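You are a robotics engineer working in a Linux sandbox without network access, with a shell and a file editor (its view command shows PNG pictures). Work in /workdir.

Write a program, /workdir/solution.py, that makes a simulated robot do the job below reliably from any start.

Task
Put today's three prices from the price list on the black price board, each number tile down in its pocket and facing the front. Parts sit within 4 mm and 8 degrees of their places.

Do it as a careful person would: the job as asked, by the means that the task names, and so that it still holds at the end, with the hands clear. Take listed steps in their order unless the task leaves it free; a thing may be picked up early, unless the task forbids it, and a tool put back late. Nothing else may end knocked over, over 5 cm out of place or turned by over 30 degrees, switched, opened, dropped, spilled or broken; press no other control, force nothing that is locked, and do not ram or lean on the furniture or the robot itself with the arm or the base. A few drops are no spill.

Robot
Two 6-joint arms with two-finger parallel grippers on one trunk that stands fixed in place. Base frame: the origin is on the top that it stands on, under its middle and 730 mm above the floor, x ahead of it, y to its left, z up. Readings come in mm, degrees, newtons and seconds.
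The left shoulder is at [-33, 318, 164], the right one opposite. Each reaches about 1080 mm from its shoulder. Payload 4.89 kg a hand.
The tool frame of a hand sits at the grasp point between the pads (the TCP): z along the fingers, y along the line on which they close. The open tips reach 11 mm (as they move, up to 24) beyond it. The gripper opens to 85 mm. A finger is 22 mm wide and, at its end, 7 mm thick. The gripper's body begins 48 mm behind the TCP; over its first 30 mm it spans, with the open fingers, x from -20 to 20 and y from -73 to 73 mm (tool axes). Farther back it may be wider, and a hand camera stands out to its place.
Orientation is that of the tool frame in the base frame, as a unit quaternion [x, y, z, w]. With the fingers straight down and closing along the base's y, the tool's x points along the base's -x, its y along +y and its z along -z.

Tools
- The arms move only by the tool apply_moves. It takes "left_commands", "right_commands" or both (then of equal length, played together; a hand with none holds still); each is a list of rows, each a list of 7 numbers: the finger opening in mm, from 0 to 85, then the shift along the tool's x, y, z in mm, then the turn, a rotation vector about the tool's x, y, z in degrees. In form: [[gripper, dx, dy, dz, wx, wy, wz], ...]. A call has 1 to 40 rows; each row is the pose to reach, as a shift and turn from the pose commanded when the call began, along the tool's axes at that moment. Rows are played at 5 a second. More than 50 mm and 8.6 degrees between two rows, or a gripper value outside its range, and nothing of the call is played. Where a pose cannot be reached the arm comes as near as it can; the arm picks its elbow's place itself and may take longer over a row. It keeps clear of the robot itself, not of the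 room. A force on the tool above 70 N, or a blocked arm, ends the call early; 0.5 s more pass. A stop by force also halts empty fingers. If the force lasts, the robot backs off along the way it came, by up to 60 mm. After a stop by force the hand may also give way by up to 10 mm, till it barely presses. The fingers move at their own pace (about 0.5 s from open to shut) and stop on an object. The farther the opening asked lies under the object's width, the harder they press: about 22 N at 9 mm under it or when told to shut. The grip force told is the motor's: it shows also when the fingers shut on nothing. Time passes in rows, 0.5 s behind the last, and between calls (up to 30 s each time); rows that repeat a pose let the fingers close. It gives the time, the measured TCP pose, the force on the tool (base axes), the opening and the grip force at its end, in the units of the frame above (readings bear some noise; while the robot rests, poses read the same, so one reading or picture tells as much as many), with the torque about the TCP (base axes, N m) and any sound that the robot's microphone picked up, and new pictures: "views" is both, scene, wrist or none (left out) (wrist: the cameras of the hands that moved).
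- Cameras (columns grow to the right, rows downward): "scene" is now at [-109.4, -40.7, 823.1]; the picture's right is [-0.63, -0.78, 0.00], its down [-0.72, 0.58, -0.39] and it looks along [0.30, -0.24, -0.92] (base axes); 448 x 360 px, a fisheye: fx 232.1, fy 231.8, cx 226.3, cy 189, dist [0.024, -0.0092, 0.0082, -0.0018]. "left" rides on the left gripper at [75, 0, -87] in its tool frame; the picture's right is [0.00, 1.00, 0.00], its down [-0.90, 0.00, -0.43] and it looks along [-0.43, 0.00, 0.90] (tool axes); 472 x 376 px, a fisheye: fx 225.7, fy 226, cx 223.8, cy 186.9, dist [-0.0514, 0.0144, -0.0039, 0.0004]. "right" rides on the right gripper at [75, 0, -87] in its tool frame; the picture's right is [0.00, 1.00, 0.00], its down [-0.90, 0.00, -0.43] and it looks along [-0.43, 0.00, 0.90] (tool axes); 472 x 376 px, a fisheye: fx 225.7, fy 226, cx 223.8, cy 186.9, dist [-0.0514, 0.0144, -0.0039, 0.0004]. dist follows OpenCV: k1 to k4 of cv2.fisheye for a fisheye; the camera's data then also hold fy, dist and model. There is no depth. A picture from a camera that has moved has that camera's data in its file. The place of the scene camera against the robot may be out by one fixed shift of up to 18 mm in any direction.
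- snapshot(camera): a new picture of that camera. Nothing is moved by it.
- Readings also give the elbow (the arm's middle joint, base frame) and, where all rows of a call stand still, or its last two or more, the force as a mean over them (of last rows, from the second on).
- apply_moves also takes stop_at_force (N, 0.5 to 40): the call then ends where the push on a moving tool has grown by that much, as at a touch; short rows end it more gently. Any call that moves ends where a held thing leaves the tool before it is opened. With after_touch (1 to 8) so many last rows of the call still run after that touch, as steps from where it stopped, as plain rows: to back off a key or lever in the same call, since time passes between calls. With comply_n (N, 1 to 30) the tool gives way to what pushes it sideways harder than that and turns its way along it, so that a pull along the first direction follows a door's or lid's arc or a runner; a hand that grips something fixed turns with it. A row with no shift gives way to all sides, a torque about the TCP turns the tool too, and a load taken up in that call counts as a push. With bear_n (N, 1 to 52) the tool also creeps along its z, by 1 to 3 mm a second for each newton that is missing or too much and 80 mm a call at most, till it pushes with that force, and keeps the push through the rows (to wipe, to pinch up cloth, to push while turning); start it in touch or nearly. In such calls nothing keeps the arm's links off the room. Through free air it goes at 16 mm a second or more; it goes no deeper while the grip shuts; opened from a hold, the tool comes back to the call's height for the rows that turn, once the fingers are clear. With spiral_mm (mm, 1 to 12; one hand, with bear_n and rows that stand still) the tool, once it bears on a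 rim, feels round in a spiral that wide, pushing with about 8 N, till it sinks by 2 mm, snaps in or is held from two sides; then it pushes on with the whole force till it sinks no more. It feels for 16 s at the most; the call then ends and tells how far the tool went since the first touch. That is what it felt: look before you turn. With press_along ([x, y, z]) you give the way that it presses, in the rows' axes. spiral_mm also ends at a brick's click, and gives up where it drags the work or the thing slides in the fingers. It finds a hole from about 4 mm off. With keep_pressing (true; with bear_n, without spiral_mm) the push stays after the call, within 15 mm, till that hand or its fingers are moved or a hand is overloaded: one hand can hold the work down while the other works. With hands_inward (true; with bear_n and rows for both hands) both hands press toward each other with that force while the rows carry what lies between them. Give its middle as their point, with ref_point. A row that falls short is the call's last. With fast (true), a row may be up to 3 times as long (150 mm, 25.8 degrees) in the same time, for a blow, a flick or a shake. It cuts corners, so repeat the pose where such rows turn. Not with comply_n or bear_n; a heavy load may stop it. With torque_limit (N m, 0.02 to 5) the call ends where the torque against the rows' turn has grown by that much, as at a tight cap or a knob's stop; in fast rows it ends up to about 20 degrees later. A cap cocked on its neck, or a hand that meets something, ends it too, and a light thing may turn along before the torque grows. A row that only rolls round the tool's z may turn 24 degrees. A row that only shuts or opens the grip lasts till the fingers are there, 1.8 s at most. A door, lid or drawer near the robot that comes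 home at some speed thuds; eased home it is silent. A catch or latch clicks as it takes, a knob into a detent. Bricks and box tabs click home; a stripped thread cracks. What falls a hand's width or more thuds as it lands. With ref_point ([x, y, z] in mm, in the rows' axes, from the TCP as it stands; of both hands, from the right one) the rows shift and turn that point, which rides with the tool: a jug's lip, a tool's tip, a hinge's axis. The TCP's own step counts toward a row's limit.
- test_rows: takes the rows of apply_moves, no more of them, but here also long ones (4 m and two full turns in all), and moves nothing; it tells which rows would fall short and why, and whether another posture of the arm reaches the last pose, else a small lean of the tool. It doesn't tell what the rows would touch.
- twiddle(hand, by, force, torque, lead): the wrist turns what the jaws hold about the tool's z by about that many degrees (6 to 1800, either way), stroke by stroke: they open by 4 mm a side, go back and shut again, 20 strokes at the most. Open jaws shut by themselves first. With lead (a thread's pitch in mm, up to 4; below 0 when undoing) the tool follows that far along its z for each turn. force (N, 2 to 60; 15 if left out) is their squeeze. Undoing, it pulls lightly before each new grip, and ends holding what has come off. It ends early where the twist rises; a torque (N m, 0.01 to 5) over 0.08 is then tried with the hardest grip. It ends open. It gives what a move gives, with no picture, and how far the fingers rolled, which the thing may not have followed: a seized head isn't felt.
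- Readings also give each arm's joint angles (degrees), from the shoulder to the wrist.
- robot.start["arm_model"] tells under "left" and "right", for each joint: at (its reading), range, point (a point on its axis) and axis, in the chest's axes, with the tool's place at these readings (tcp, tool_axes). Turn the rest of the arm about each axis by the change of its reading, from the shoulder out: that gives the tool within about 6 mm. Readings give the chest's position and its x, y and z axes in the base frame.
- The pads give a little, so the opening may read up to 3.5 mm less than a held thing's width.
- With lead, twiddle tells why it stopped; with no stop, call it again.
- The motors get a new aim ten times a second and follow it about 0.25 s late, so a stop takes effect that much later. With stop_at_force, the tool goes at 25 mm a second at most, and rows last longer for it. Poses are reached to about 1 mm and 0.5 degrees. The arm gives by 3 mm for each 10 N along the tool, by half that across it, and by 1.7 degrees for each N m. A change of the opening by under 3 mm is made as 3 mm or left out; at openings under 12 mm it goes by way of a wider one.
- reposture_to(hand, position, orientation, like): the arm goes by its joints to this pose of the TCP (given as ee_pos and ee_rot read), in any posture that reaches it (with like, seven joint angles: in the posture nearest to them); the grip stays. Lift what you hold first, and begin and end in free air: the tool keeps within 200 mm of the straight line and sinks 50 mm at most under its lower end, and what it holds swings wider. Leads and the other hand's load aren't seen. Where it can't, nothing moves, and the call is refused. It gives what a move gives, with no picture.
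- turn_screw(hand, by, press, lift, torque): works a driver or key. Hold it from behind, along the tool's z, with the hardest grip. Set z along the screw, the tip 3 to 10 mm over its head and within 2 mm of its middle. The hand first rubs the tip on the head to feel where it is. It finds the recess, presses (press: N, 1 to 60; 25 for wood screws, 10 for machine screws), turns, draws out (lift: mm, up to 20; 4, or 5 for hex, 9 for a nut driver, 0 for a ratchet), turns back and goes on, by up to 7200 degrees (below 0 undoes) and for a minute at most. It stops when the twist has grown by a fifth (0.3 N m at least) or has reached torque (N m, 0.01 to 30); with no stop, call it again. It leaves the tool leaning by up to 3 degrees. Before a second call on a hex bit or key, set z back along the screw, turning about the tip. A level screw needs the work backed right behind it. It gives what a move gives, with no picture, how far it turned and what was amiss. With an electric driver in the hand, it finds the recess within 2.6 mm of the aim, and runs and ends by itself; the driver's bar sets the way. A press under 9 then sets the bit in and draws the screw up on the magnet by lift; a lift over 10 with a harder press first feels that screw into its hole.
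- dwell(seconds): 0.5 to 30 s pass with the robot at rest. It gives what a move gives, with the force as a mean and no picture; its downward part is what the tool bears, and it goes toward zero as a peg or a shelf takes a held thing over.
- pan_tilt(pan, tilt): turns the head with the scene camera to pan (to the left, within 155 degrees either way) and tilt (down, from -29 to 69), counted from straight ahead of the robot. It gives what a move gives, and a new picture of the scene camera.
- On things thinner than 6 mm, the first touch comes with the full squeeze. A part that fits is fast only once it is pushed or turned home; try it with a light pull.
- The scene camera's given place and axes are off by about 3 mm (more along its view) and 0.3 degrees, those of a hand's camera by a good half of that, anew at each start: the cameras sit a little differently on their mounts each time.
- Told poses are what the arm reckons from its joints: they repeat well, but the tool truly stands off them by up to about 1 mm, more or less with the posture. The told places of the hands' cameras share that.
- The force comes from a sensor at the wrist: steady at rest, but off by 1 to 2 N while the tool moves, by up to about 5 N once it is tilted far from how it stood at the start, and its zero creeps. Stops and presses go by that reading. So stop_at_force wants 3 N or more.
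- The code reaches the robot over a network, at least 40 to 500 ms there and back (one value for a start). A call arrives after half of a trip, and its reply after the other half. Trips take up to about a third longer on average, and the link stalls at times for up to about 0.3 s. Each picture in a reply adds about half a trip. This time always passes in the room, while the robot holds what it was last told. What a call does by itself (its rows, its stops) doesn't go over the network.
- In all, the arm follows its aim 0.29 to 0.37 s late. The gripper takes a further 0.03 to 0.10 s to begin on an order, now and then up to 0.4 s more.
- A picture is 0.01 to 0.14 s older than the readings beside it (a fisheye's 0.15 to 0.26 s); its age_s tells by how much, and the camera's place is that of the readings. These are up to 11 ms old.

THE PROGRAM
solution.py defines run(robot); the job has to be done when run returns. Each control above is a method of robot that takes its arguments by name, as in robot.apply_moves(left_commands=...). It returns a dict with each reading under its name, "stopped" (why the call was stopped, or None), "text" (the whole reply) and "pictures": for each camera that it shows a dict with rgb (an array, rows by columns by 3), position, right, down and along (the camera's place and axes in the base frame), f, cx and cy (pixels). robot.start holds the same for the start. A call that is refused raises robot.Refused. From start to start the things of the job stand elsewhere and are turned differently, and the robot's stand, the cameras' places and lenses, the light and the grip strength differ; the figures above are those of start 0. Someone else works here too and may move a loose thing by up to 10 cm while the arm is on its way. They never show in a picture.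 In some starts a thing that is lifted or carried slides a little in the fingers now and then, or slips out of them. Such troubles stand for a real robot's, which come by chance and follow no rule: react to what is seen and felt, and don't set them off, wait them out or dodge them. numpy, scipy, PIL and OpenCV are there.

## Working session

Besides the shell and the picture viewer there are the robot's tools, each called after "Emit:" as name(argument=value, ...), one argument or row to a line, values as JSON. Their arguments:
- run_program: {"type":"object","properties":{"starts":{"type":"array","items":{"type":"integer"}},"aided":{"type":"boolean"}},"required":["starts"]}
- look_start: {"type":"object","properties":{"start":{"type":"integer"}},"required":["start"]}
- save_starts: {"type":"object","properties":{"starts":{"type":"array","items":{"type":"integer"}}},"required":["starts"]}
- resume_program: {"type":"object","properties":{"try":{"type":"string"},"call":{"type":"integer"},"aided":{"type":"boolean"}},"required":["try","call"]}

Start 0 reads:
t: 0.0
left_ee_pos: [384.2, -59.6, 324.5]
left_ee_rot: [0.0, 1.0, 0.001, 0.0]
left_wrist_force: [0.0, 0.0, 0.0]
left_moment: [0.0, 0.0, 0.0]
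left_opening: 85.3
left_grasp_force: 0.1
left_joint angles: [42.6, 9.7, 0.0, 82.6, 92.3, 90.1, 42.6]
left_elbow: [108.0, 365.9, 582.7]
right_ee_pos: [175.3, -796.9, 400.0]
right_ee_rot: [0.0, 1.0, -0.001, 0.0]
right_wrist_force: [0.0, 0.0, 0.0]
right_moment: [0.0, 0.0, 0.0]
right_opening: 85.3
right_grasp_force: 0.1
right_joint angles: [-92.8, -15.8, 0.0, 95.7, 80.0, 90.0, -92.8]
right_elbow: [72.9, -305.0, 572.9]
chest position: [0.0, 0.1, 164.0]
chest axes: [[1.0, -0.0004, 0.0], [0.0004, 1.0, 0.0], [0.0, 0.0, 1.0]]
head pan, tilt: [-38.9, 67.2]
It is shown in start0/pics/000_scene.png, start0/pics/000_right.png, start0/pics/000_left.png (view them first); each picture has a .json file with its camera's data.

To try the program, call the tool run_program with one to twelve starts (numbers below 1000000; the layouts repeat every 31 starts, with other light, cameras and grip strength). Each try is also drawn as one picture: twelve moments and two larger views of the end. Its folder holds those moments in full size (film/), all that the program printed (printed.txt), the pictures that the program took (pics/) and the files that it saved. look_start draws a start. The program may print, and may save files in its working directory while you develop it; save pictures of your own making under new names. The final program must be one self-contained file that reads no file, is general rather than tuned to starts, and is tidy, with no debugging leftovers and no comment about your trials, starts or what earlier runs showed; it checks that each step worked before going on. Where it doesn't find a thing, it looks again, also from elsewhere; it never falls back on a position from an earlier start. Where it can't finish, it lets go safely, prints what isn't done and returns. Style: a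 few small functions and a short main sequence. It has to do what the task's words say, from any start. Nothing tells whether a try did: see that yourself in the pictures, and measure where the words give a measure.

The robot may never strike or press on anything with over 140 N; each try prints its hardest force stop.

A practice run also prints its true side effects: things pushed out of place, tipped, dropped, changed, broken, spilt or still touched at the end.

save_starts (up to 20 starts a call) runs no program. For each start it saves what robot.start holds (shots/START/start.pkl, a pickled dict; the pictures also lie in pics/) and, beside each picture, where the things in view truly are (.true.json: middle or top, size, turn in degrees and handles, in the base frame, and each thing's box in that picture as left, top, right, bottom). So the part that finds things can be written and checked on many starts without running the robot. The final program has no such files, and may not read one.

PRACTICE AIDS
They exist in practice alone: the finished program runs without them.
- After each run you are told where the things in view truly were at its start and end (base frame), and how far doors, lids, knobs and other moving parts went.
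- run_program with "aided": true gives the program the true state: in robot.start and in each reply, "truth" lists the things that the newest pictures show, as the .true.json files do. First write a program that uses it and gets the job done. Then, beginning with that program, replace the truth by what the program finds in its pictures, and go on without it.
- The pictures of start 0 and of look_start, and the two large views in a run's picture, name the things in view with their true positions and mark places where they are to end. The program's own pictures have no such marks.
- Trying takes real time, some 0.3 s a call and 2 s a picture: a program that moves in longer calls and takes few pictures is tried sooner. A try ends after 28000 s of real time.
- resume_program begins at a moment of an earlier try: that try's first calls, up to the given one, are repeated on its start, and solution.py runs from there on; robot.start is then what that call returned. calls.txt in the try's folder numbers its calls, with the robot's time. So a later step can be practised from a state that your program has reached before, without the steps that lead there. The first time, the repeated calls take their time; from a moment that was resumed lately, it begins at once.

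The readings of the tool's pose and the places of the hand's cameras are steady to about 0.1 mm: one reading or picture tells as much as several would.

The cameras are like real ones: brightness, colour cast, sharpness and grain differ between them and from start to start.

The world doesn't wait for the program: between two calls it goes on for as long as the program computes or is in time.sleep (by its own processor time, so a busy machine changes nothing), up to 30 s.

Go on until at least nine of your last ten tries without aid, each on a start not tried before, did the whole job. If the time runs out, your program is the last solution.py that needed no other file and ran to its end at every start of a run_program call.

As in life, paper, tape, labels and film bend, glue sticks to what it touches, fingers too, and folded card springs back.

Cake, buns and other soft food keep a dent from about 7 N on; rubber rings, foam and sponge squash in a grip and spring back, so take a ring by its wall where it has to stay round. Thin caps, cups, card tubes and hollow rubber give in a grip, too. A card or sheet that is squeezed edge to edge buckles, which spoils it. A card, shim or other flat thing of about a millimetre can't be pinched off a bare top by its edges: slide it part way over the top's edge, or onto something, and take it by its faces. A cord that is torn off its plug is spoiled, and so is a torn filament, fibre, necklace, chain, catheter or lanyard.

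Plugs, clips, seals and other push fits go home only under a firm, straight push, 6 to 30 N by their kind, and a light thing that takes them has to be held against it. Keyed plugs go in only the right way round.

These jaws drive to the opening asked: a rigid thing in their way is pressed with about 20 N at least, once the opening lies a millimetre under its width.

```bash
cd /workdir; ls -laR . | head -50; cat start0/pics/*.json; nproc; free -g; python3 -c "import sys,cv2,scipy,numpy; print(sys.version, cv2.__version__, scipy.__version__, numpy.__version__)"; pip list 2>/dev/null
```

```text
.:
total 16
drwxr-xr-x  4 agent agent 4096 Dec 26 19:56 .
drwxr-xr-x 22 root  root  4096 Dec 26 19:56 ..
drwxr-xr-x  2 agent agent 4096 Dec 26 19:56 pics
drwxr-xr-x  3 agent agent 4096 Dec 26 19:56 start0

./pics:
total 8
drwxr-xr-x 2 agent agent 4096 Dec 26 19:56 .
drwxr-xr-x 4 agent agent 4096 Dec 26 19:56 ..

./start0:
total 12
drwxr-xr-x 3 agent agent 4096 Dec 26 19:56 .
drwxr-xr-x 4 agent agent 4096 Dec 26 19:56 ..
drwxr-xr-x 2 agent agent 4096 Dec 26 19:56 pics

./start0/pics:
total 736
drwxr-xr-x 2 agent agent   4096 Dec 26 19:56 .
drwxr-xr-x 3 agent agent   4096 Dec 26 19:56 ..
-rw-r--r-- 1 agent agent    269 Jan  1  1970 000_left.json
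-rw-r--r-- 1 agent agent 233944 Jan  1  1970 000_left.png
-rw-r--r-- 1 agent agent    271 Jan  1  1970 000_right.json
-rw-r--r-- 1 agent agent 214890 Jan  1  1970 000_right.png
-rw-r--r-- 1 agent agent    272 Jan  1  1970 000_scene.json
-rw-r--r-- 1 agent agent 274766 Jan  1  1970 000_scene.png
{"position": [309.5, -60.1, 411.2], "right": [-0.0001, 1.0, 0.0025], "down": [0.9026, -0.001, 0.4305], "along": [0.4305, 0.0023, -0.9026], "f": 225.7, "cx": 223.8, "cy": 186.9, "fy": 226.0, "dist": [-0.0514, 0.0144, -0.0039, 0.0004], "model": "fisheye", "age_s": 0.177}{"position": [100.4, -797.2, 487.0], "right": [0.0001, 1.0, -0.0013], "down": [0.9027, 0.0005, 0.4301], "along": [0.4301, -0.0011, -0.9027], "f": 225.7, "cx": 223.8, "cy": 186.9, "fy": 226.0, "dist": [-0.0514, 0.0144, -0.0039, 0.0004], "model": "fisheye", "age_s": 0.156}{"position": [-109.4, -40.7, 823.1], "right": [-0.6278, -0.7784, 0.0], "down": [-0.7175, 0.5787, -0.3878], "along": [0.3018, -0.2434, -0.9218], "f": 232.1, "cx": 226.3, "cy": 189.0, "fy": 231.8, "dist": [0.024, -0.0092, 0.0082, -0.0018], "model": "fisheye", "age_s": 0.22}2
               total        used        free      shared  buff/cache   available
Mem:               3           0           3           0           0           3
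Swap:              0           0           0
3.13.15 (main, Aug  5 2026, 12:25:43) [GCC 15.3.0] 4.12.0 1.16.1 2.3.5
```

View /workdir/start0/pics/000_scene.png

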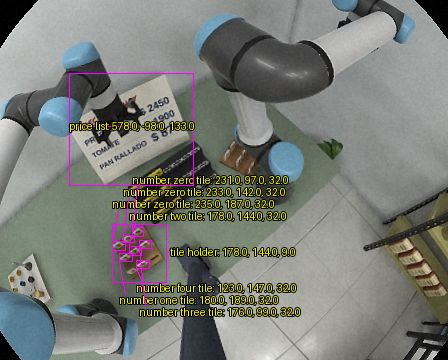

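View /workdir/start0/pics/000_right.png

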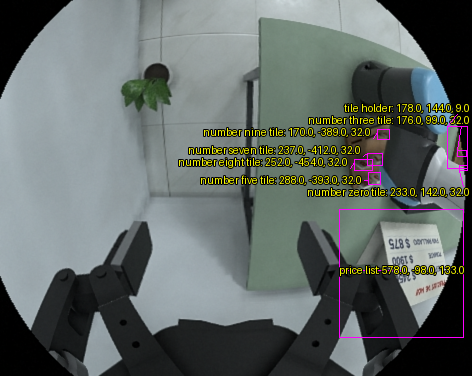

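View /workdir/start0/pics/000_left.png

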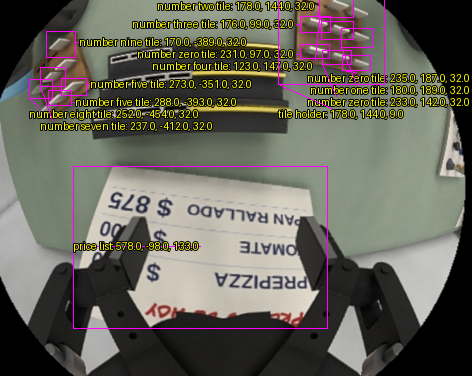

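Emit:
save_starts(
  starts=[0,1,2,3,4,5,6,7,8,9,10,11],
)

```text
shots/0: start.pkl, pics/000_scene.true.json, pics/000_right.true.json, pics/000_left.true.json
shots/1: start.pkl, pics/000_scene.true.json, pics/000_right.true.json, pics/000_left.true.json
shots/2: start.pkl, pics/000_scene.true.json, pics/000_right.true.json, pics/000_left.true.json
shots/3: start.pkl, pics/000_scene.true.json, pics/000_right.true.json, pics/000_left.true.json
shots/4: start.pkl, pics/000_scene.true.json, pics/000_right.true.json, pics/000_left.true.json
shots/5: start.pkl, pics/000_scene.true.json, pics/000_right.true.json, pics/000_left.true.json
shots/6: start.pkl, pics/000_scene.true.json, pics/000_right.true.json, pics/000_left.true.json
shots/7: start.pkl, pics/000_scene.true.json, pics/000_right.true.json, pics/000_left.true.json
shots/8: start.pkl, pics/000_scene.true.json, pics/000_right.true.json, pics/000_left.true.json
shots/9: start.pkl, pics/000_scene.true.json, pics/000_right.true.json, pics/000_left.true.json
shots/10: start.pkl, pics/000_scene.true.json, pics/000_right.true.json, pics/000_left.true.json
shots/11: start.pkl, pics/000_scene.true.json, pics/000_right.true.json, pics/000_left.true.json
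```

Emit:
look_start(
  start=1,
)

```text
t: 0.0
left_ee_pos: [466.6, 88.3, 356.7]
left_ee_rot: [0.0, 1.0, 0.0, 0.0]
left_wrist_force: [0.0, 0.0, 0.0]
left_moment: [0.0, 0.0, 0.0]
left_opening: 85.2
left_grasp_force: 0.0
left_joint angles: [24.4, 2.1, 0.0, 86.5, 88.6, 90.0, 24.4]
left_elbow: [70.9, 406.9, 589.2]
right_ee_pos: [514.2, -420.7, 307.8]
right_ee_rot: [0.0, 1.0, 0.0, 0.0]
right_wrist_force: [0.0, 0.0, 0.0]
right_moment: [0.0, 0.0, 0.0]
right_opening: 85.2
right_grasp_force: 0.0
right_joint angles: [-17.2, -7.6, 0.0, 102.8, 95.1, 90.0, -17.2]
right_elbow: [7.9, -397.0, 584.9]
chest position: [0.2, 0.0, 163.9]
chest axes: [[1.0, 0.0, 0.0], [0.0, 1.0, 0.0], [0.0, 0.0, 1.0]]
head pan, tilt: [13.7, 61.1]
pictures: runs/002_start1/pics/000_scene.png, runs/002_start1/pics/000_right.png, runs/002_start1/pics/000_left.png
```

```bash
cd /workdir; cat shots/0/pics/*.true.json; python3 -c "
import pickle
s=pickle.load(open('shots/0/start.pkl','rb'))
for k,v in s.items():
    if k=='pictures':
        for c,p in v.items(): print(c,{a:(b if a!='rgb' else b.shape) for a,b in p.items()})
    else: print(k,repr(v))
"; ls -R shots/0 runs
```

```text
{"time_s": 0.0, "things": [{"name": "number two tile", "centre": [178.0, 144.0, 32.0], "size": [32.0, 5.0, 50.0], "yaw": -93.0, "tilt": 0, "foot_top_z": [7.0, 57.0], "box": [321, 21, 353, 39]}, {"name": "number four tile", "centre": [123.0, 147.0, 32.0], "size": [32.0, 5.0, 50.0], "yaw": -93.0, "tilt": 0, "foot_top_z": [7.0, 57.0], "box": [319, -4, 353, 17]}, {"name": "number five tile", "centre": [273.0, -351.0, 32.0], "size": [32.0, 5.0, 50.0], "yaw": -70.0, "tilt": 0, "foot_top_z": [7.0, 57.0], "box": [61, 78, 86, 95]}, {"name": "number zero tile", "centre": [235.0, 187.0, 32.0], "size": [32.0, 5.0, 50.0], "yaw": -93.0, "tilt":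 0, "foot_top_z": [7.0, 57.0], "box": [342, 55, 370, 70]}, {"name": "number one tile", "centre": [180.0, 189.0, 32.0], "size": [32.0, 5.0, 50.0], "yaw": -93.0, "tilt": 0, "foot_top_z": [7.0, 57.0], "box": [341, 28, 372, 47]}, {"name": "number nine tile", "centre": [170.0, -389.0, 32.0], "size": [32.0, 5.0, 50.0], "yaw": -70.0, "tilt": 0, "foot_top_z": [7.0, 57.0], "box": [46, 31, 75, 57]}, {"name": "number zero tile", "centre": [233.0, 142.0, 32.0], "size": [32.0, 5.0, 50.0], "yaw": -93.0, "tilt": 0, "foot_top_z": [7.0, 57.0], "box": [322, 50, 351, 64]}, {"name": "number zero tile", "centre": [231.0, 97.0, 32.0], "size": [32.0, 5.0, 50.0], "yaw": -93.0, "tilt": 0, "foot_top_z": [7.0, 57.0], "box": [300, 44, 329, 58]}, {"name": "number eight tile", "centre": [252.0, -454.0, 32.0], "size": [32.0, 5.0, 50.0], "yaw": -70.0, "tilt": 0, "foot_top_z": [7.0, 57.0], "box": [29, 79, 52, 98]}, {"name": "number seven tile", "centre": [237.0, -412.0, 32.0], "size": [32.0, 5.0, 50.0], "yaw": -70.0, "tilt": 0, "foot_top_z": [7.0, 57.0], "box": [40, 67, 65, 86]}, {"name": "number five tile", "centre": [288.0, -393.0, 32.0], "size": [32.0, 5.0, 50.0], "yaw": -70.0, "tilt": 0, "foot_top_z": [7.0, 57.0], "box": [48, 90, 71, 105]}, {"name": "price list", "centre": [578.0, -98.0, 133.0], "size": [420.0, 193.0, 265.0], "yaw": -98.0, "tilt": 0, "foot_top_z": [0.0, 265.0], "box": [73, 166, 327, 328]}, {"name": "number three tile", "centre": [176.0, 99.0, 32.0], "size": [32.0, 5.0, 50.0], "yaw": -93.0, "tilt": 0, "foot_top_z": [7.0, 57.0], "box": [300, 16, 330, 32]}, {"name": "tile holder", "centre": [178.0, 144.0, 9.0], "size": [144.0, 150.0, 18.0], "yaw": -93.0, "tilt": 0, "foot_top_z": [0.0, 18.0], "box": [278, -12, 384, 84]}]}{"time_s": 0.0, "things": [{"name": "number two tile", "centre": [178.0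, 144.0, 32.0], "size": [32.0, 5.0, 50.0], "yaw": -93.0, "tilt": 0, "foot_top_z": [7.0, 57.0]}, {"name": "number four tile", "centre": [123.0, 147.0, 32.0], "size": [32.0, 5.0, 50.0], "yaw": -93.0, "tilt": 0, "foot_top_z": [7.0, 57.0]}, {"name": "number five tile", "centre": [273.0, -351.0, 32.0], "size": [32.0, 5.0, 50.0], "yaw": -70.0, "tilt": 0, "foot_top_z": [7.0, 57.0]}, {"name": "number zero tile", "centre": [235.0, 187.0, 32.0], "size": [32.0, 5.0, 50.0], "yaw": -93.0, "tilt": 0, "foot_top_z": [7.0, 57.0]}, {"name": "number one tile", "centre": [180.0, 189.0, 32.0], "size": [32.0, 5.0, 50.0], "yaw": -93.0, "tilt": 0, "foot_top_z": [7.0, 57.0]}, {"name": "number nine tile", "centre": [170.0, -389.0, 32.0], "size": [32.0, 5.0, 50.0], "yaw": -70.0, "tilt": 0, "foot_top_z": [7.0, 57.0], "box": [377, 129, 389, 139]}, {"name": "number zero tile", "centre": [233.0, 142.0, 32.0], "size": [32.0, 5.0, 50.0], "yaw": -93.0, "tilt": 0, "foot_top_z": [7.0, 57.0], "box": [459, 165, 467, 170]}, {"name": "number zero tile", "centre": [231.0, 97.0, 32.0], "size": [32.0, 5.0, 50.0], "yaw": -93.0, "tilt": 0, "foot_top_z": [7.0, 57.0]}, {"name": "number eight tile", "centre": [252.0, -454.0, 32.0], "size": [32.0, 5.0, 50.0], "yaw": -70.0, "tilt": 0, "foot_top_z": [7.0, 57.0], "box": [354, 159, 372, 170]}, {"name": "number seven tile", "centre": [237.0, -412.0, 32.0], "size": [32.0, 5.0, 50.0], "yaw": -70.0, "tilt": 0, "foot_top_z": [7.0, 57.0], "box": [367, 153, 382, 165]}, {"name": "number five tile", "centre": [288.0, -393.0, 32.0], "size": [32.0, 5.0, 50.0], "yaw": -70.0, "tilt": 0, "foot_top_z": [7.0, 57.0], "box": [368, 172, 380, 184]}, {"name": "price list", "centre": [578.0, -98.0, 133.0], "size": [420.0, 193.0, 265.0], "yaw": -98.0, "tilt": 0, "foot_top_z": [0.0, 265.0], "box":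 [339, 209, 463, 337]}, {"name": "number three tile", "centre": [176.0, 99.0, 32.0], "size": [32.0, 5.0, 50.0], "yaw": -93.0, "tilt": 0, "foot_top_z": [7.0, 57.0], "box": [457, 150, 466, 156]}, {"name": "tile holder", "centre": [178.0, 144.0, 9.0], "size": [144.0, 150.0, 18.0], "yaw": -93.0, "tilt": 0, "foot_top_z": [0.0, 18.0], "box": [447, 126, 467, 168]}]}{"time_s": 0.0, "things": [{"name": "number two tile", "centre": [178.0, 144.0, 32.0], "size": [32.0, 5.0, 50.0], "yaw": -93.0, "tilt": 0, "foot_top_z": [7.0, 57.0], "box": [129, 246, 141, 255]}, {"name": "number four tile", "centre": [123.0, 147.0, 32.0], "size": [32.0, 5.0, 50.0], "yaw": -93.0, "tilt": 0, "foot_top_z": [7.0, 57.0], "box": [136, 260, 149, 268]}, {"name": "number five tile", "centre": [273.0, -351.0, 32.0], "size": [32.0, 5.0, 50.0], "yaw": -70.0, "tilt": 0, "foot_top_z": [7.0, 57.0]}, {"name": "number zero tile", "centre": [235.0, 187.0, 32.0], "size": [32.0, 5.0, 50.0], "yaw": -93.0, "tilt": 0, "foot_top_z": [7.0, 57.0], "box": [112, 241, 125, 250]}, {"name": "number one tile", "centre": [180.0, 189.0, 32.0], "size": [32.0, 5.0, 50.0], "yaw": -93.0, "tilt": 0, "foot_top_z": [7.0, 57.0], "box": [119, 253, 132, 261]}, {"name": "number nine tile", "centre": [170.0, -389.0, 32.0], "size": [32.0, 5.0, 50.0], "yaw": -70.0, "tilt": 0, "foot_top_z": [7.0, 57.0]}, {"name": "number zero tile", "centre": [233.0, 142.0, 32.0], "size": [32.0, 5.0, 50.0], "yaw": -93.0, "tilt": 0, "foot_top_z": [7.0, 57.0], "box": [123, 235, 134, 242]}, {"name": "number zero tile", "centre": [231.0, 97.0, 32.0], "size": [32.0, 5.0, 50.0], "yaw": -93.0, "tilt": 0, "foot_top_z": [7.0, 57.0], "box": [132, 227, 143, 236]}, {"name": "number eight tile", "centre": [252.0, -454.0, 32.0], "size": [32.0, 5.0, 50.0], "yaw": -70.0, "tilt":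 0, "foot_top_z": [7.0, 57.0]}, {"name": "number seven tile", "centre": [237.0, -412.0, 32.0], "size": [32.0, 5.0, 50.0], "yaw": -70.0, "tilt": 0, "foot_top_z": [7.0, 57.0]}, {"name": "number five tile", "centre": [288.0, -393.0, 32.0], "size": [32.0, 5.0, 50.0], "yaw": -70.0, "tilt": 0, "foot_top_z": [7.0, 57.0]}, {"name": "price list", "centre": [578.0, -98.0, 133.0], "size": [420.0, 193.0, 265.0], "yaw": -98.0, "tilt": 0, "foot_top_z": [0.0, 265.0], "box": [69, 73, 193, 185]}, {"name": "number three tile", "centre": [176.0, 99.0, 32.0], "size": [32.0, 5.0, 50.0], "yaw": -93.0, "tilt": 0, "foot_top_z": [7.0, 57.0], "box": [139, 240, 151, 248]}, {"name": "tile holder", "centre": [178.0, 144.0, 9.0], "size": [144.0, 150.0, 18.0], "yaw": -93.0, "tilt": 0, "foot_top_z": [0.0, 18.0], "box": [112, 224, 166, 282]}]}stopped None
text 't: 0.0\nleft_ee_pos: [384.2, -59.6, 324.5]\nleft_ee_rot: [0.0, 1.0, 0.001, 0.0]\nleft_wrist_force: [0.0, 0.0, 0.0]\nleft_moment: [0.0, 0.0, 0.0]\nleft_opening: 85.3\nleft_grasp_force: 0.1\nleft_joint angles: [42.6, 9.7, 0.0, 82.6, 92.3, 90.1, 42.6]\nleft_elbow: [108.0, 365.9, 582.7]\nright_ee_pos: [175.3, -796.9, 400.0]\nright_ee_rot: [0.0, 1.0, -0.001, 0.0]\nright_wrist_force: [0.0, 0.0, 0.0]\nright_moment: [0.0, 0.0, 0.0]\nright_opening: 85.3\nright_grasp_force: 0.1\nright_joint angles: [-92.8, -15.8, 0.0, 95.7, 80.0, 90.0, -92.8]\nright_elbow: [72.9, -305.0, 572.9]\nchest position: [0.0, 0.1, 164.0]\nchest axes: [[1.0, -0.0004, 0.0], [0.0004, 1.0, 0.0], [0.0, 0.0, 1.0]]\nhead pan, tilt: [-38.9, 67.2]'
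t 0.0
left_ee_pos [384.2, -59.6, 324.5]
left_ee_rot [0.0, 1.0, 0.001, 0.0]
left_wrist_force [0.0, 0.0, 0.0]
left_moment [0.0, 0.0, 0.0]
left_opening 85.3
left_grasp_force 0.1
left_joint angles [42.6, 9.7, 0.0, 82.6, 92.3, 90.1, 42.6]
left_elbow [108.0, 365.9, 582.7]
right_ee_pos [175.3, -796.9, 400.0]
right_ee_rot [0.0, 1.0, -0.001, 0.0]
right_wrist_force [0.0, 0.0, 0.0]
right_moment [0.0, 0.0, 0.0]
right_opening 85.3
right_grasp_force 0.1
right_joint angles [-92.8, -15.8, 0.0, 95.7, 80.0, 90.0, -92.8]
right_elbow [72.9, -305.0, 572.9]
chest position [0.0, 0.1, 164.0]
chest axes [[1.0, -0.0004, 0.0], [0.0004, 1.0, 0.0], [0.0, 0.0, 1.0]]
head pan, tilt [-38.9, 67.2]
scene {'position': array([-109.4,  -40.7,  823.1]), 'right': array([-0.6278, -0.7784,  0.    ]), 'down': array([-0.7175,  0.5787, -0.3878]), 'along': array([ 0.3018, -0.2434, -0.9218]), 'f': 232.1, 'cx': 226.3, 'cy': 189.0, 'fy': 231.8, 'dist': array([ 0.024 , -0.0092,  0.0082, -0.0018]), 'model': 'fisheye', 'age_s': 0.22, 'rgb': (360, 448, 3)}
right {'position': array([ 100.4, -797.2,  487. ]), 'right': array([ 1.0e-04,  1.0e+00, -1.3e-03]), 'down': array([9.027e-01, 5.000e-04, 4.301e-01]), 'along': array([ 0.4301, -0.0011, -0.9027]), 'f': 225.7, 'cx': 223.8, 'cy': 186.9, 'fy': 226.0, 'dist': array([-0.0514,  0.0144, -0.0039,  0.0004]), 'model': 'fisheye', 'age_s': 0.156, 'rgb': (376, 472, 3)}
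left {'position': array([309.5, -60.1, 411.2]), 'right': array([-1.0e-04,  1.0e+00,  2.5e-03]), 'down': array([ 0.9026, -0.001 ,  0.4305]), 'along': array([ 0.4305,  0.0023, -0.9026]), 'f': 225.7, 'cx': 223.8, 'cy': 186.9, 'fy': 226.0, 'dist': array([-0.0514,  0.0144, -0.0039,  0.0004]), 'model': 'fisheye', 'age_s': 0.177, 'rgb': (376, 472, 3)}
arm_model {'left': {'at': [42.57, 9.73, 0.0, 82.64, 92.33, 90.06, 42.57], 'range': [[-170.0, 170.0], [-95.0, 112.0], [0.0, 0.0], [2.0, 164.0], [-66.0, 273.0], [-170.0, 170.0], [-175.0, 175.0]], 'point': [[60.0, 420.0, 0.0], [-33.4, 318.4, 0.0], [-33.4, 318.4, 0.0], [108.2, 366.3, 418.9], [396.6, 101.3, 402.7], [310.7, 7.8, 402.7], [384.3, -59.7, 302.6]], 'axis': [[0.0, 0.0, -1.0], [0.6765, 0.7364, 0.0], [0.0, 0.0, 0.0], [0.6765, 0.7364, 0.0], [-0.6765, -0.7364, 0.0], [0.7364, -0.6765, -0.0008], [-0.0002, -0.0014, 1.0]], 'slides': [False, False, False, False, False, False, False], 'tcp': [384.4, -59.5, 160.6], 'tool_axes': [[-1.0, -0.0001, -0.0002], [-0.0001, 1.0, 0.0014], [0.0002, 0.0014, -1.0]]}, 'right': {'at': [-92.8, -15.8, 0.0, 95.66, 79.99, 90.0, -92.83], 'range': [[-170.0, 170.0], [-95.0, 112.0], [0.0, 0.0], [2.0, 164.0], [-66.0, 273.0], [-170.0, 170.0], [-175.0, 175.0]], 'point': [[60.0, -420.0, 0.0], [197.8, -426.7, 0.0], [197.8, -426.7, 0.0], [72.6, -304.7, 409.0], [53.8, -690.1, 478.0], [180.6, -696.3, 478.0], [175.7, -796.5, 378.3]], 'axis': [[0.0, 0.0, 1.0], [0.9988, -0.0489, 0.0], [0.0, 0.0, 0.0], [0.9988, -0.0489, 0.0], [-0.9988, 0.0489, 0.0], [0.0489, 0.9988, -0.0025], [-0.0001, -0.0025, -1.0]], 'slides': [False, False, False, False, False, False, False], 'tcp': [175.7, -796.8, 236.2], 'tool_axes': [[-1.0, -0.0005, 0.0001], [-0.0005, 1.0, -0.0025], [-0.0001, -0.0025, -1.0]]}}
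runs:
002_start1

runs/002_start1:
pics

runs/002_start1/pics:
000_left.json
000_left.png
000_right.json
000_right.png
000_scene.json
000_scene.png

shots/0:
pics
start.pkl

shots/0/pics:
000_left.json
000_left.png
000_left.true.json
000_right.json
000_right.png
000_right.true.json
000_scene.json
000_scene.png
000_scene.true.json
```

View /workdir/runs/002_start1/pics/000_scene.png

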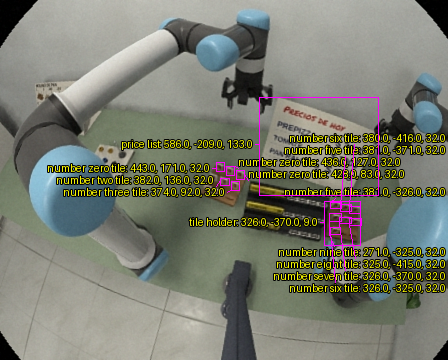

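```bash
cd /workdir; mkdir -p dev view; cat > dev/mont.py <<'E'
import sys,cv2,numpy as np
def mont(files,out,cols=3,scale=1.0):
    ims=[cv2.imread(f) if isinstance(f,str) else f for f in files]
    ims=[cv2.resize(i,None,fx=scale,fy=scale,interpolation=cv2.INTER_CUBIC) for i in ims]
    h=max(i.shape[0] for i in ims); w=max(i.shape[1] for i in ims)
    rows=(len(ims)+cols-1)//cols
    M=np.zeros((rows*h,cols*w,3),np.uint8)
    for k,i in enumerate(ims):
        M[k//cols*h:k//cols*h+i.shape[0],k%cols*w:k%cols*w+i.shape[1]]=i
    cv2.imwrite(out,M)
if __name__=='__main__':
    mont(sys.argv[4:],sys.argv[1],int(sys.argv[2]),float(sys.argv[3]))
E
python3 dev/mont.py view/a.png 4 1 $(for i in 0 1 2 3 4 5 6 7 8 9 10 11; do echo shots/$i/pics/000_scene.png; done)
python3 dev/mont.py view/b.png 4 1 $(for i in 0 1 2 3 4 5 6 7 8 9 10 11; do echo shots/$i/pics/000_left.png; done)
python3 dev/mont.py view/c.png 1 3 shots/0/pics/000_left.png
python3 - <<'E'
import json,glob
for s in range(12):
    th={}
    for f in glob.glob(f'shots/{s}/pics/*.true.json'):
        for t in json.load(open(f))['things']:
            th[(t['name'],tuple(t['centre']))]=t
    print(s)
    for k,t in sorted(th.items()):
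        if 'number' not in t['name']: print('   ',t['name'],t['centre'],t['size'],t['yaw'])
    print('    ',[(k[0].split()[1],int(k[1][0]),int(k[1][1]),int(t['yaw'])) for k,t in sorted(th.items()) if 'number' in k[0]])
E
```

```text
0
    price list [578.0, -98.0, 133.0] [420.0, 193.0, 265.0] -98.0
    tile holder [178.0, 144.0, 9.0] [144.0, 150.0, 18.0] -93.0
     [('eight', 252, -454, -70), ('five', 273, -351, -70), ('five', 288, -393, -70), ('four', 123, 147, -93), ('nine', 170, -389, -70), ('one', 180, 189, -93), ('seven', 237, -412, -70), ('three', 176, 99, -93), ('two', 178, 144, -93), ('zero', 231, 97, -93), ('zero', 233, 142, -93), ('zero', 235, 187, -93)]
1
    price list [586.0, -209.0, 133.0] [420.0, 193.0, 265.0] -98.0
    tile holder [326.0, -370.0, 9.0] [144.0, 150.0, 18.0] -90.0
     [('eight', 325, -415, -90), ('five', 381, -371, -90), ('five', 381, -326, -90), ('four', 327, 146, -100), ('nine', 271, -325, -90), ('one', 389, 181, -100), ('seven', 326, -370, -90), ('six', 326, -325, -90), ('six', 380, -416, -90), ('three', 374, 92, -100), ('two', 382, 136, -100), ('zero', 428, 83, -100), ('zero', 436, 127, -100), ('zero', 443, 171, -100)]
2
    price list [593.0, -277.0, 133.0] [420.0, 193.0, 265.0] -94.0
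    tile holder [269.0, 45.0, 9.0] [144.0, 150.0, 18.0] -128.0
     [('eight', 290, -560, -120), ('five', 360, -548, -120), ('five', 382, -509, -120), ('four', 225, 78, -128), ('nine', 287, -455, -120), ('one', 296, 80, -128), ('seven', 312, -521, -120), ('three', 241, 9, -128), ('two', 269, 45, -128), ('zero', 285, -25, -128), ('zero', 312, 11, -128), ('zero', 340, 47, -128)]
3
    price list [532.0, -301.0, 133.0] [420.0, 193.0, 265.0] -77.0
    tile holder [310.0, 88.0, 9.0] [144.0, 150.0, 18.0] -93.0
     [('eight', 268, -509, -96), ('five', 327, -470, -96), ('five', 332, -425, -96), ('four', 256, 91, -93), ('nine', 223, -414, -96), ('one', 313, 133, -93), ('seven', 273, -464, -96), ('three', 258, 136, -93), ('three', 308, 43, -93), ('two', 310, 88, -93), ('zero', 363, 40, -93), ('zero', 365, 85, -93), ('zero', 368, 130, -93)]
4
    price list [464.0, -193.0, 133.0] [420.0, 193.0, 265.0] -88.0
    tile holder [270.0, 136.0, 9.0] [144.0, 150.0, 18.0] -72.0
     [('eight', 259, -410, -83), ('five', 303, -314, -83), ('five', 308, -358, -83), ('four', 218, 118, -72), ('nine', 194, -327, -83), ('one', 256, 178, -72), ('seven', 254, -365, -83), ('six', 248, -320, -83), ('six', 314, -403, -83), ('three', 284, 93, -72), ('two', 270, 136, -72), ('zero', 308, 195, -72), ('zero', 322, 153, -72), ('zero', 336, 110, -72)]
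5
    price list [553.0, -139.0, 133.0] [420.0, 193.0, 265.0] -95.0
    tile holder [339.0, 76.0, 9.0] [144.0, 150.0, 18.0] -82.0
     [('eight', 329, -534, -81), ('five', 370, -437, -81), ('five', 377, -481, -81), ('four', 285, 68, -82), ('nine', 261, -454, -81), ('one', 333, 121, -82), ('seven', 322, -490, -81), ('three', 278, 112, -82), ('three', 346, 32, -82), ('two', 339, 76, -82), ('zero', 387, 129, -82), ('zero', 394, 84, -82), ('zero', 400, 40, -82)]
6
    price list [564.0, -182.0, 133.0] [420.0, 193.0, 265.0] -84.0
    tile holder [286.0, 67.0, 9.0] [144.0, 150.0, 18.0] -53.0
     [('eight', 275, -502, -88), ('five', 327, -410, -88), ('five', 328, -455, -88), ('four', 242, 34, -53), ('nine', 217, -414, -88), ('one', 259, 103, -53), ('seven', 273, -457, -88), ('three', 215, 70, -53), ('three', 313, 31, -53), ('two', 286, 67, -53), ('zero', 302, 136, -53), ('zero', 330, 100, -53), ('zero', 357, 64, -53)]
7
    price list [578.0, -209.0, 133.0] [420.0, 193.0, 265.0] -82.0
    tile holder [372.0, 122.0, 9.0] [144.0, 150.0, 18.0] -91.0
     [('eight', 324, -468, -73), ('five', 350, -366, -73), ('five', 363, -410, -73), ('four', 317, 123, -91), ('nine', 245, -398, -73), ('one', 373, 167, -91), ('seven', 311, -425, -73), ('three', 318, 168, -91), ('three', 371, 77, -91), ('two', 372, 122, -91), ('zero', 426, 76, -91), ('zero', 427, 121, -91), ('zero', 428, 166, -91)]
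8
    price list [485.0, -154.0, 133.0] [420.0, 193.0, 265.0] -87.0
    tile holder [266.0, -378.0, 9.0] [144.0, 150.0, 18.0] -111.0
     [('eight', 249, -420, -111), ('five', 317, -398, -111), ('five', 333, -356, -111), ('four', 144, 189, -111), ('nine', 231, -316, -111), ('one', 211, 211, -111), ('seven', 266, -378, -111), ('six', 282, -336, -111), ('six', 301, -440, -111), ('two', 195, 169, -111), ('zero', 230, 107, -111), ('zero', 246, 149, -111), ('zero', 262, 191, -111)]
9
    price list [582.0, -47.0, 133.0] [420.0, 193.0, 265.0] -90.0
    tile holder [363.0, 163.0, 9.0] [144.0, 150.0, 18.0] -95.0
     [('eight', 359, -444, -79), ('five', 395, -345, -79), ('five', 404, -389, -79), ('four', 308, 167, -95), ('nine', 287, -366, -79), ('one', 367, 208, -95), ('seven', 350, -399, -79), ('six', 413, -433, -79), ('three', 312, 212, -95), ('three', 360, 118, -95), ('two', 363, 163, -95), ('zero', 414, 114, -95), ('zero', 418, 158, -95), ('zero', 422, 203, -95)]
10
    price list [503.0, -123.0, 133.0] [420.0, 193.0, 265.0] -88.0
    tile holder [227.0, 73.0, 9.0] [144.0, 150.0, 18.0] -98.0
     [('eight', 262, -564, -79), ('five', 299, -466, -79), ('five', 308, -510, -79), ('four', 172, 80, -98), ('nine', 191, -486, -79), ('one', 233, 117, -98), ('seven', 253, -520, -79), ('three', 178, 125, -98), ('three', 220, 28, -98), ('two', 227, 73, -98), ('zero', 275, 20, -98), ('zero', 281, 65, -98), ('zero', 287, 110, -98)]
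11
    price list [383.0, 2.0, 133.0] [420.0, 193.0, 265.0] -79.0
    tile holder [236.0, -364.0, 9.0] [144.0, 150.0, 18.0] -64.0
     [('eight', 256, -405, -64), ('five', 266, -300, -64), ('five', 286, -340, -64), ('nine', 167, -348, -64), ('one', 92, 263, -99), ('seven', 236, -364, -64), ('six', 217, -324, -64), ('six', 305, -381, -64), ('two', 85, 218, -99), ('zero', 132, 165, -99), ('zero', 139, 209, -99), ('zero', 146, 254, -99)]
```

View /workdir/view/a.png

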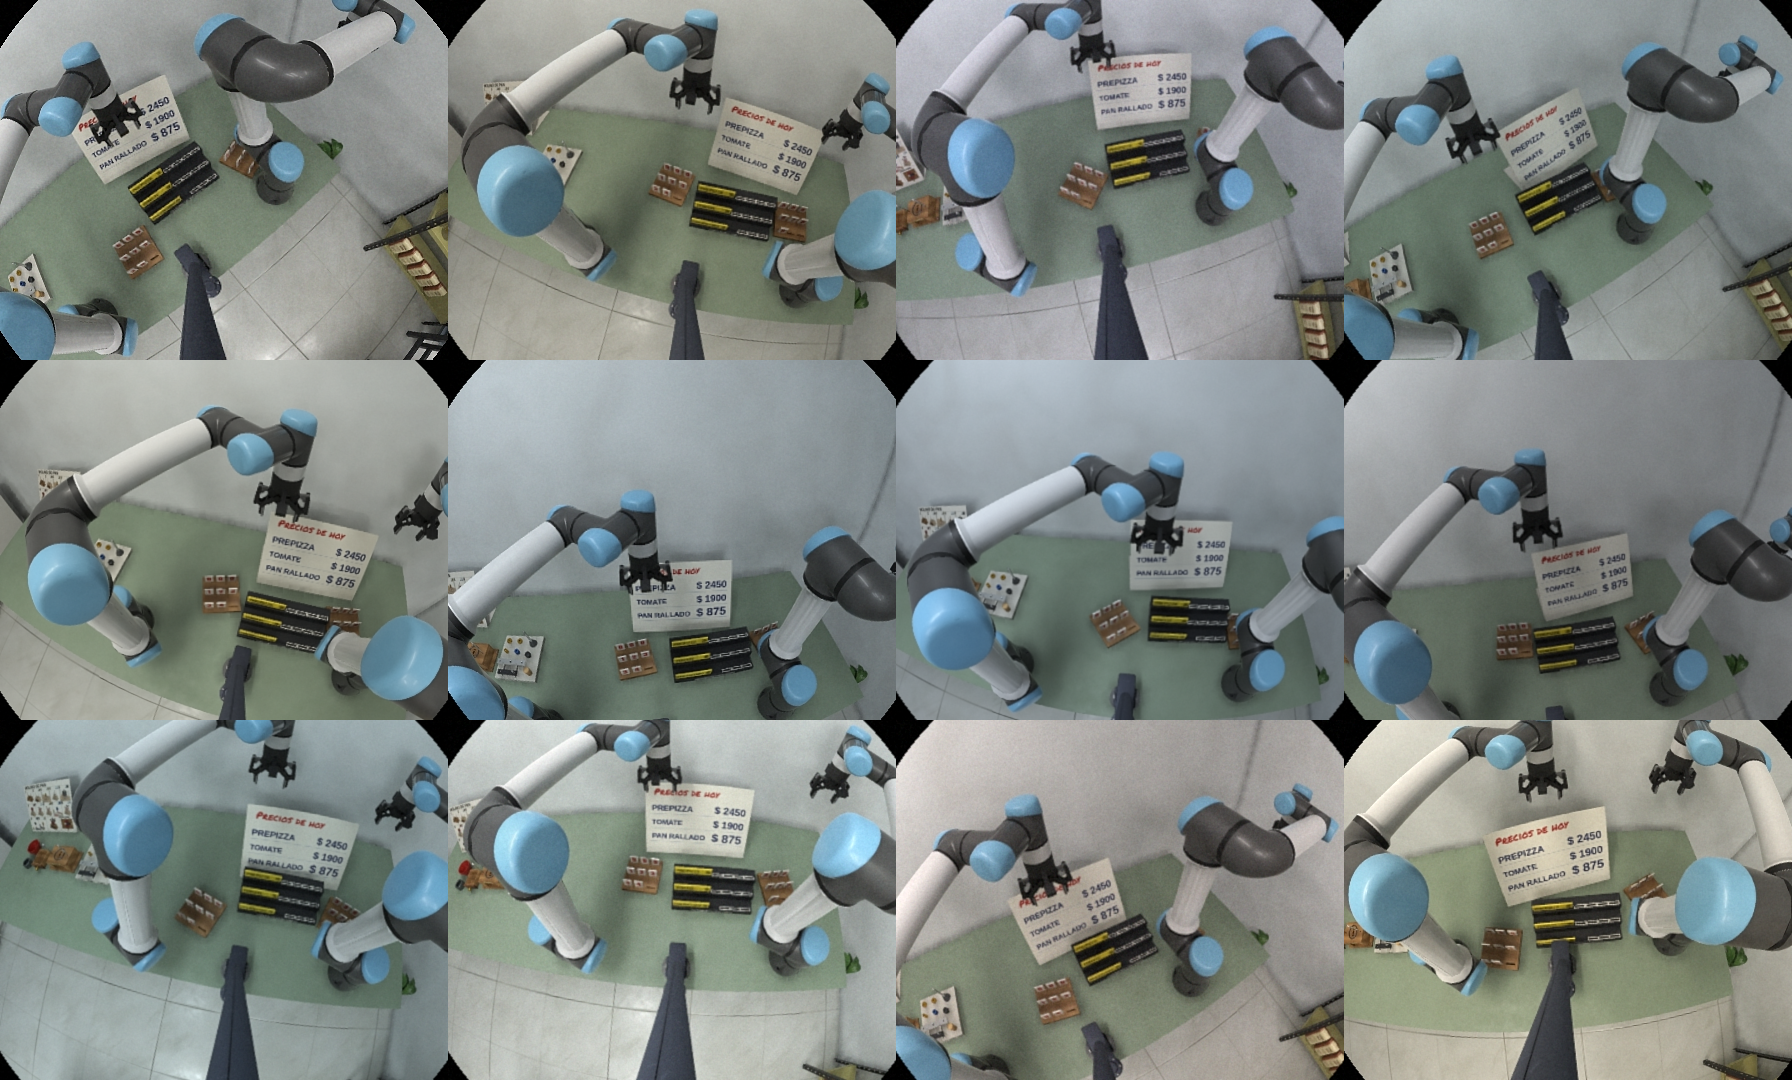

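View /workdir/view/c.png

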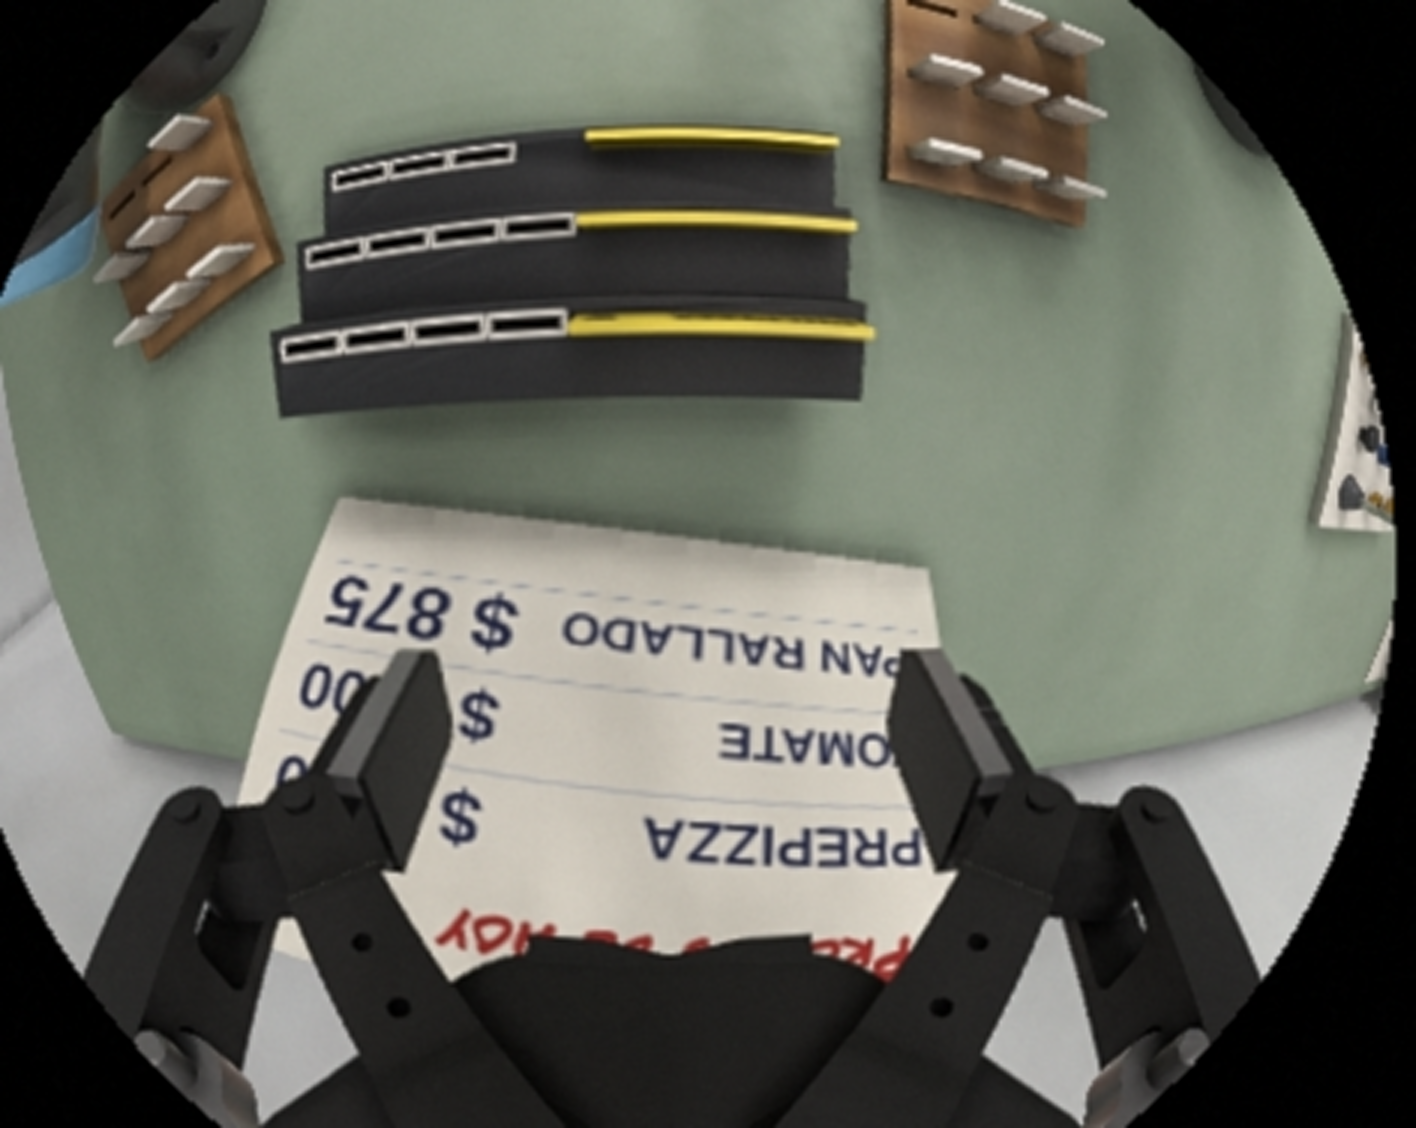

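Emit:
save_starts(
  starts=[12,13,14,15,16,17,18,19,20,21,22,23,24,25,26,27,28,29,30],
)

```text
shots/12: start.pkl, pics/000_scene.true.json, pics/000_right.true.json, pics/000_left.true.json
shots/13: start.pkl, pics/000_scene.true.json, pics/000_right.true.json, pics/000_left.true.json
shots/14: start.pkl, pics/000_scene.true.json, pics/000_right.true.json, pics/000_left.true.json
shots/15: start.pkl, pics/000_scene.true.json, pics/000_right.true.json, pics/000_left.true.json
shots/16: start.pkl, pics/000_scene.true.json, pics/000_right.true.json, pics/000_left.true.json
shots/17: start.pkl, pics/000_scene.true.json, pics/000_right.true.json, pics/000_left.true.json
shots/18: start.pkl, pics/000_scene.true.json, pics/000_right.true.json, pics/000_left.true.json
shots/19: start.pkl, pics/000_scene.true.json, pics/000_right.true.json, pics/000_left.true.json
shots/20: start.pkl, pics/000_scene.true.json, pics/000_right.true.json, pics/000_left.true.json
shots/21: start.pkl, pics/000_scene.true.json, pics/000_right.true.json, pics/000_left.true.json
shots/22: start.pkl, pics/000_scene.true.json, pics/000_right.true.json, pics/000_left.true.json
shots/23: start.pkl, pics/000_scene.true.json, pics/000_right.true.json, pics/000_left.true.json
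shots/24: start.pkl, pics/000_scene.true.json, pics/000_right.true.json, pics/000_left.true.json
shots/25: start.pkl, pics/000_scene.true.json, pics/000_right.true.json, pics/000_left.true.json
shots/26: start.pkl, pics/000_scene.true.json, pics/000_right.true.json, pics/000_left.true.json
shots/27: start.pkl, pics/000_scene.true.json, pics/000_right.true.json, pics/000_left.true.json
shots/28: start.pkl, pics/000_scene.true.json, pics/000_right.true.json, pics/000_left.true.json
shots/29: start.pkl, pics/000_scene.true.json, pics/000_right.true.json, pics/000_left.true.json
shots/30: start.pkl, pics/000_scene.true.json, pics/000_right.true.json, pics/000_left.true.json
```

```bash
cd /workdir; fc-list 2>/dev/null | head; find / -name "*.ttf" -o -name "*.otf" 2>/dev/null | grep -v ^/proc | head; python3 -c "
import PIL; print(PIL.__version__)
from PIL import features; print(features.check('freetype2'))"; python3 -c "import matplotlib" ; python3 -c "import sklearn"; which gcc
```

```text
12.3.0
TrueTraceback (most recent call last):
  File "<string>", line 1, in <module>
    import matplotlib
ModuleNotFoundError: No module named 'matplotlib'
Traceback (most recent call last):
  File "<string>", line 1, in <module>
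    import sklearn
ModuleNotFoundError: No module named 'sklearn'
which: no gcc in (/usr/local/sbin:/usr/local/bin:/usr/sbin:/usr/bin:/sbin:/bin)
```

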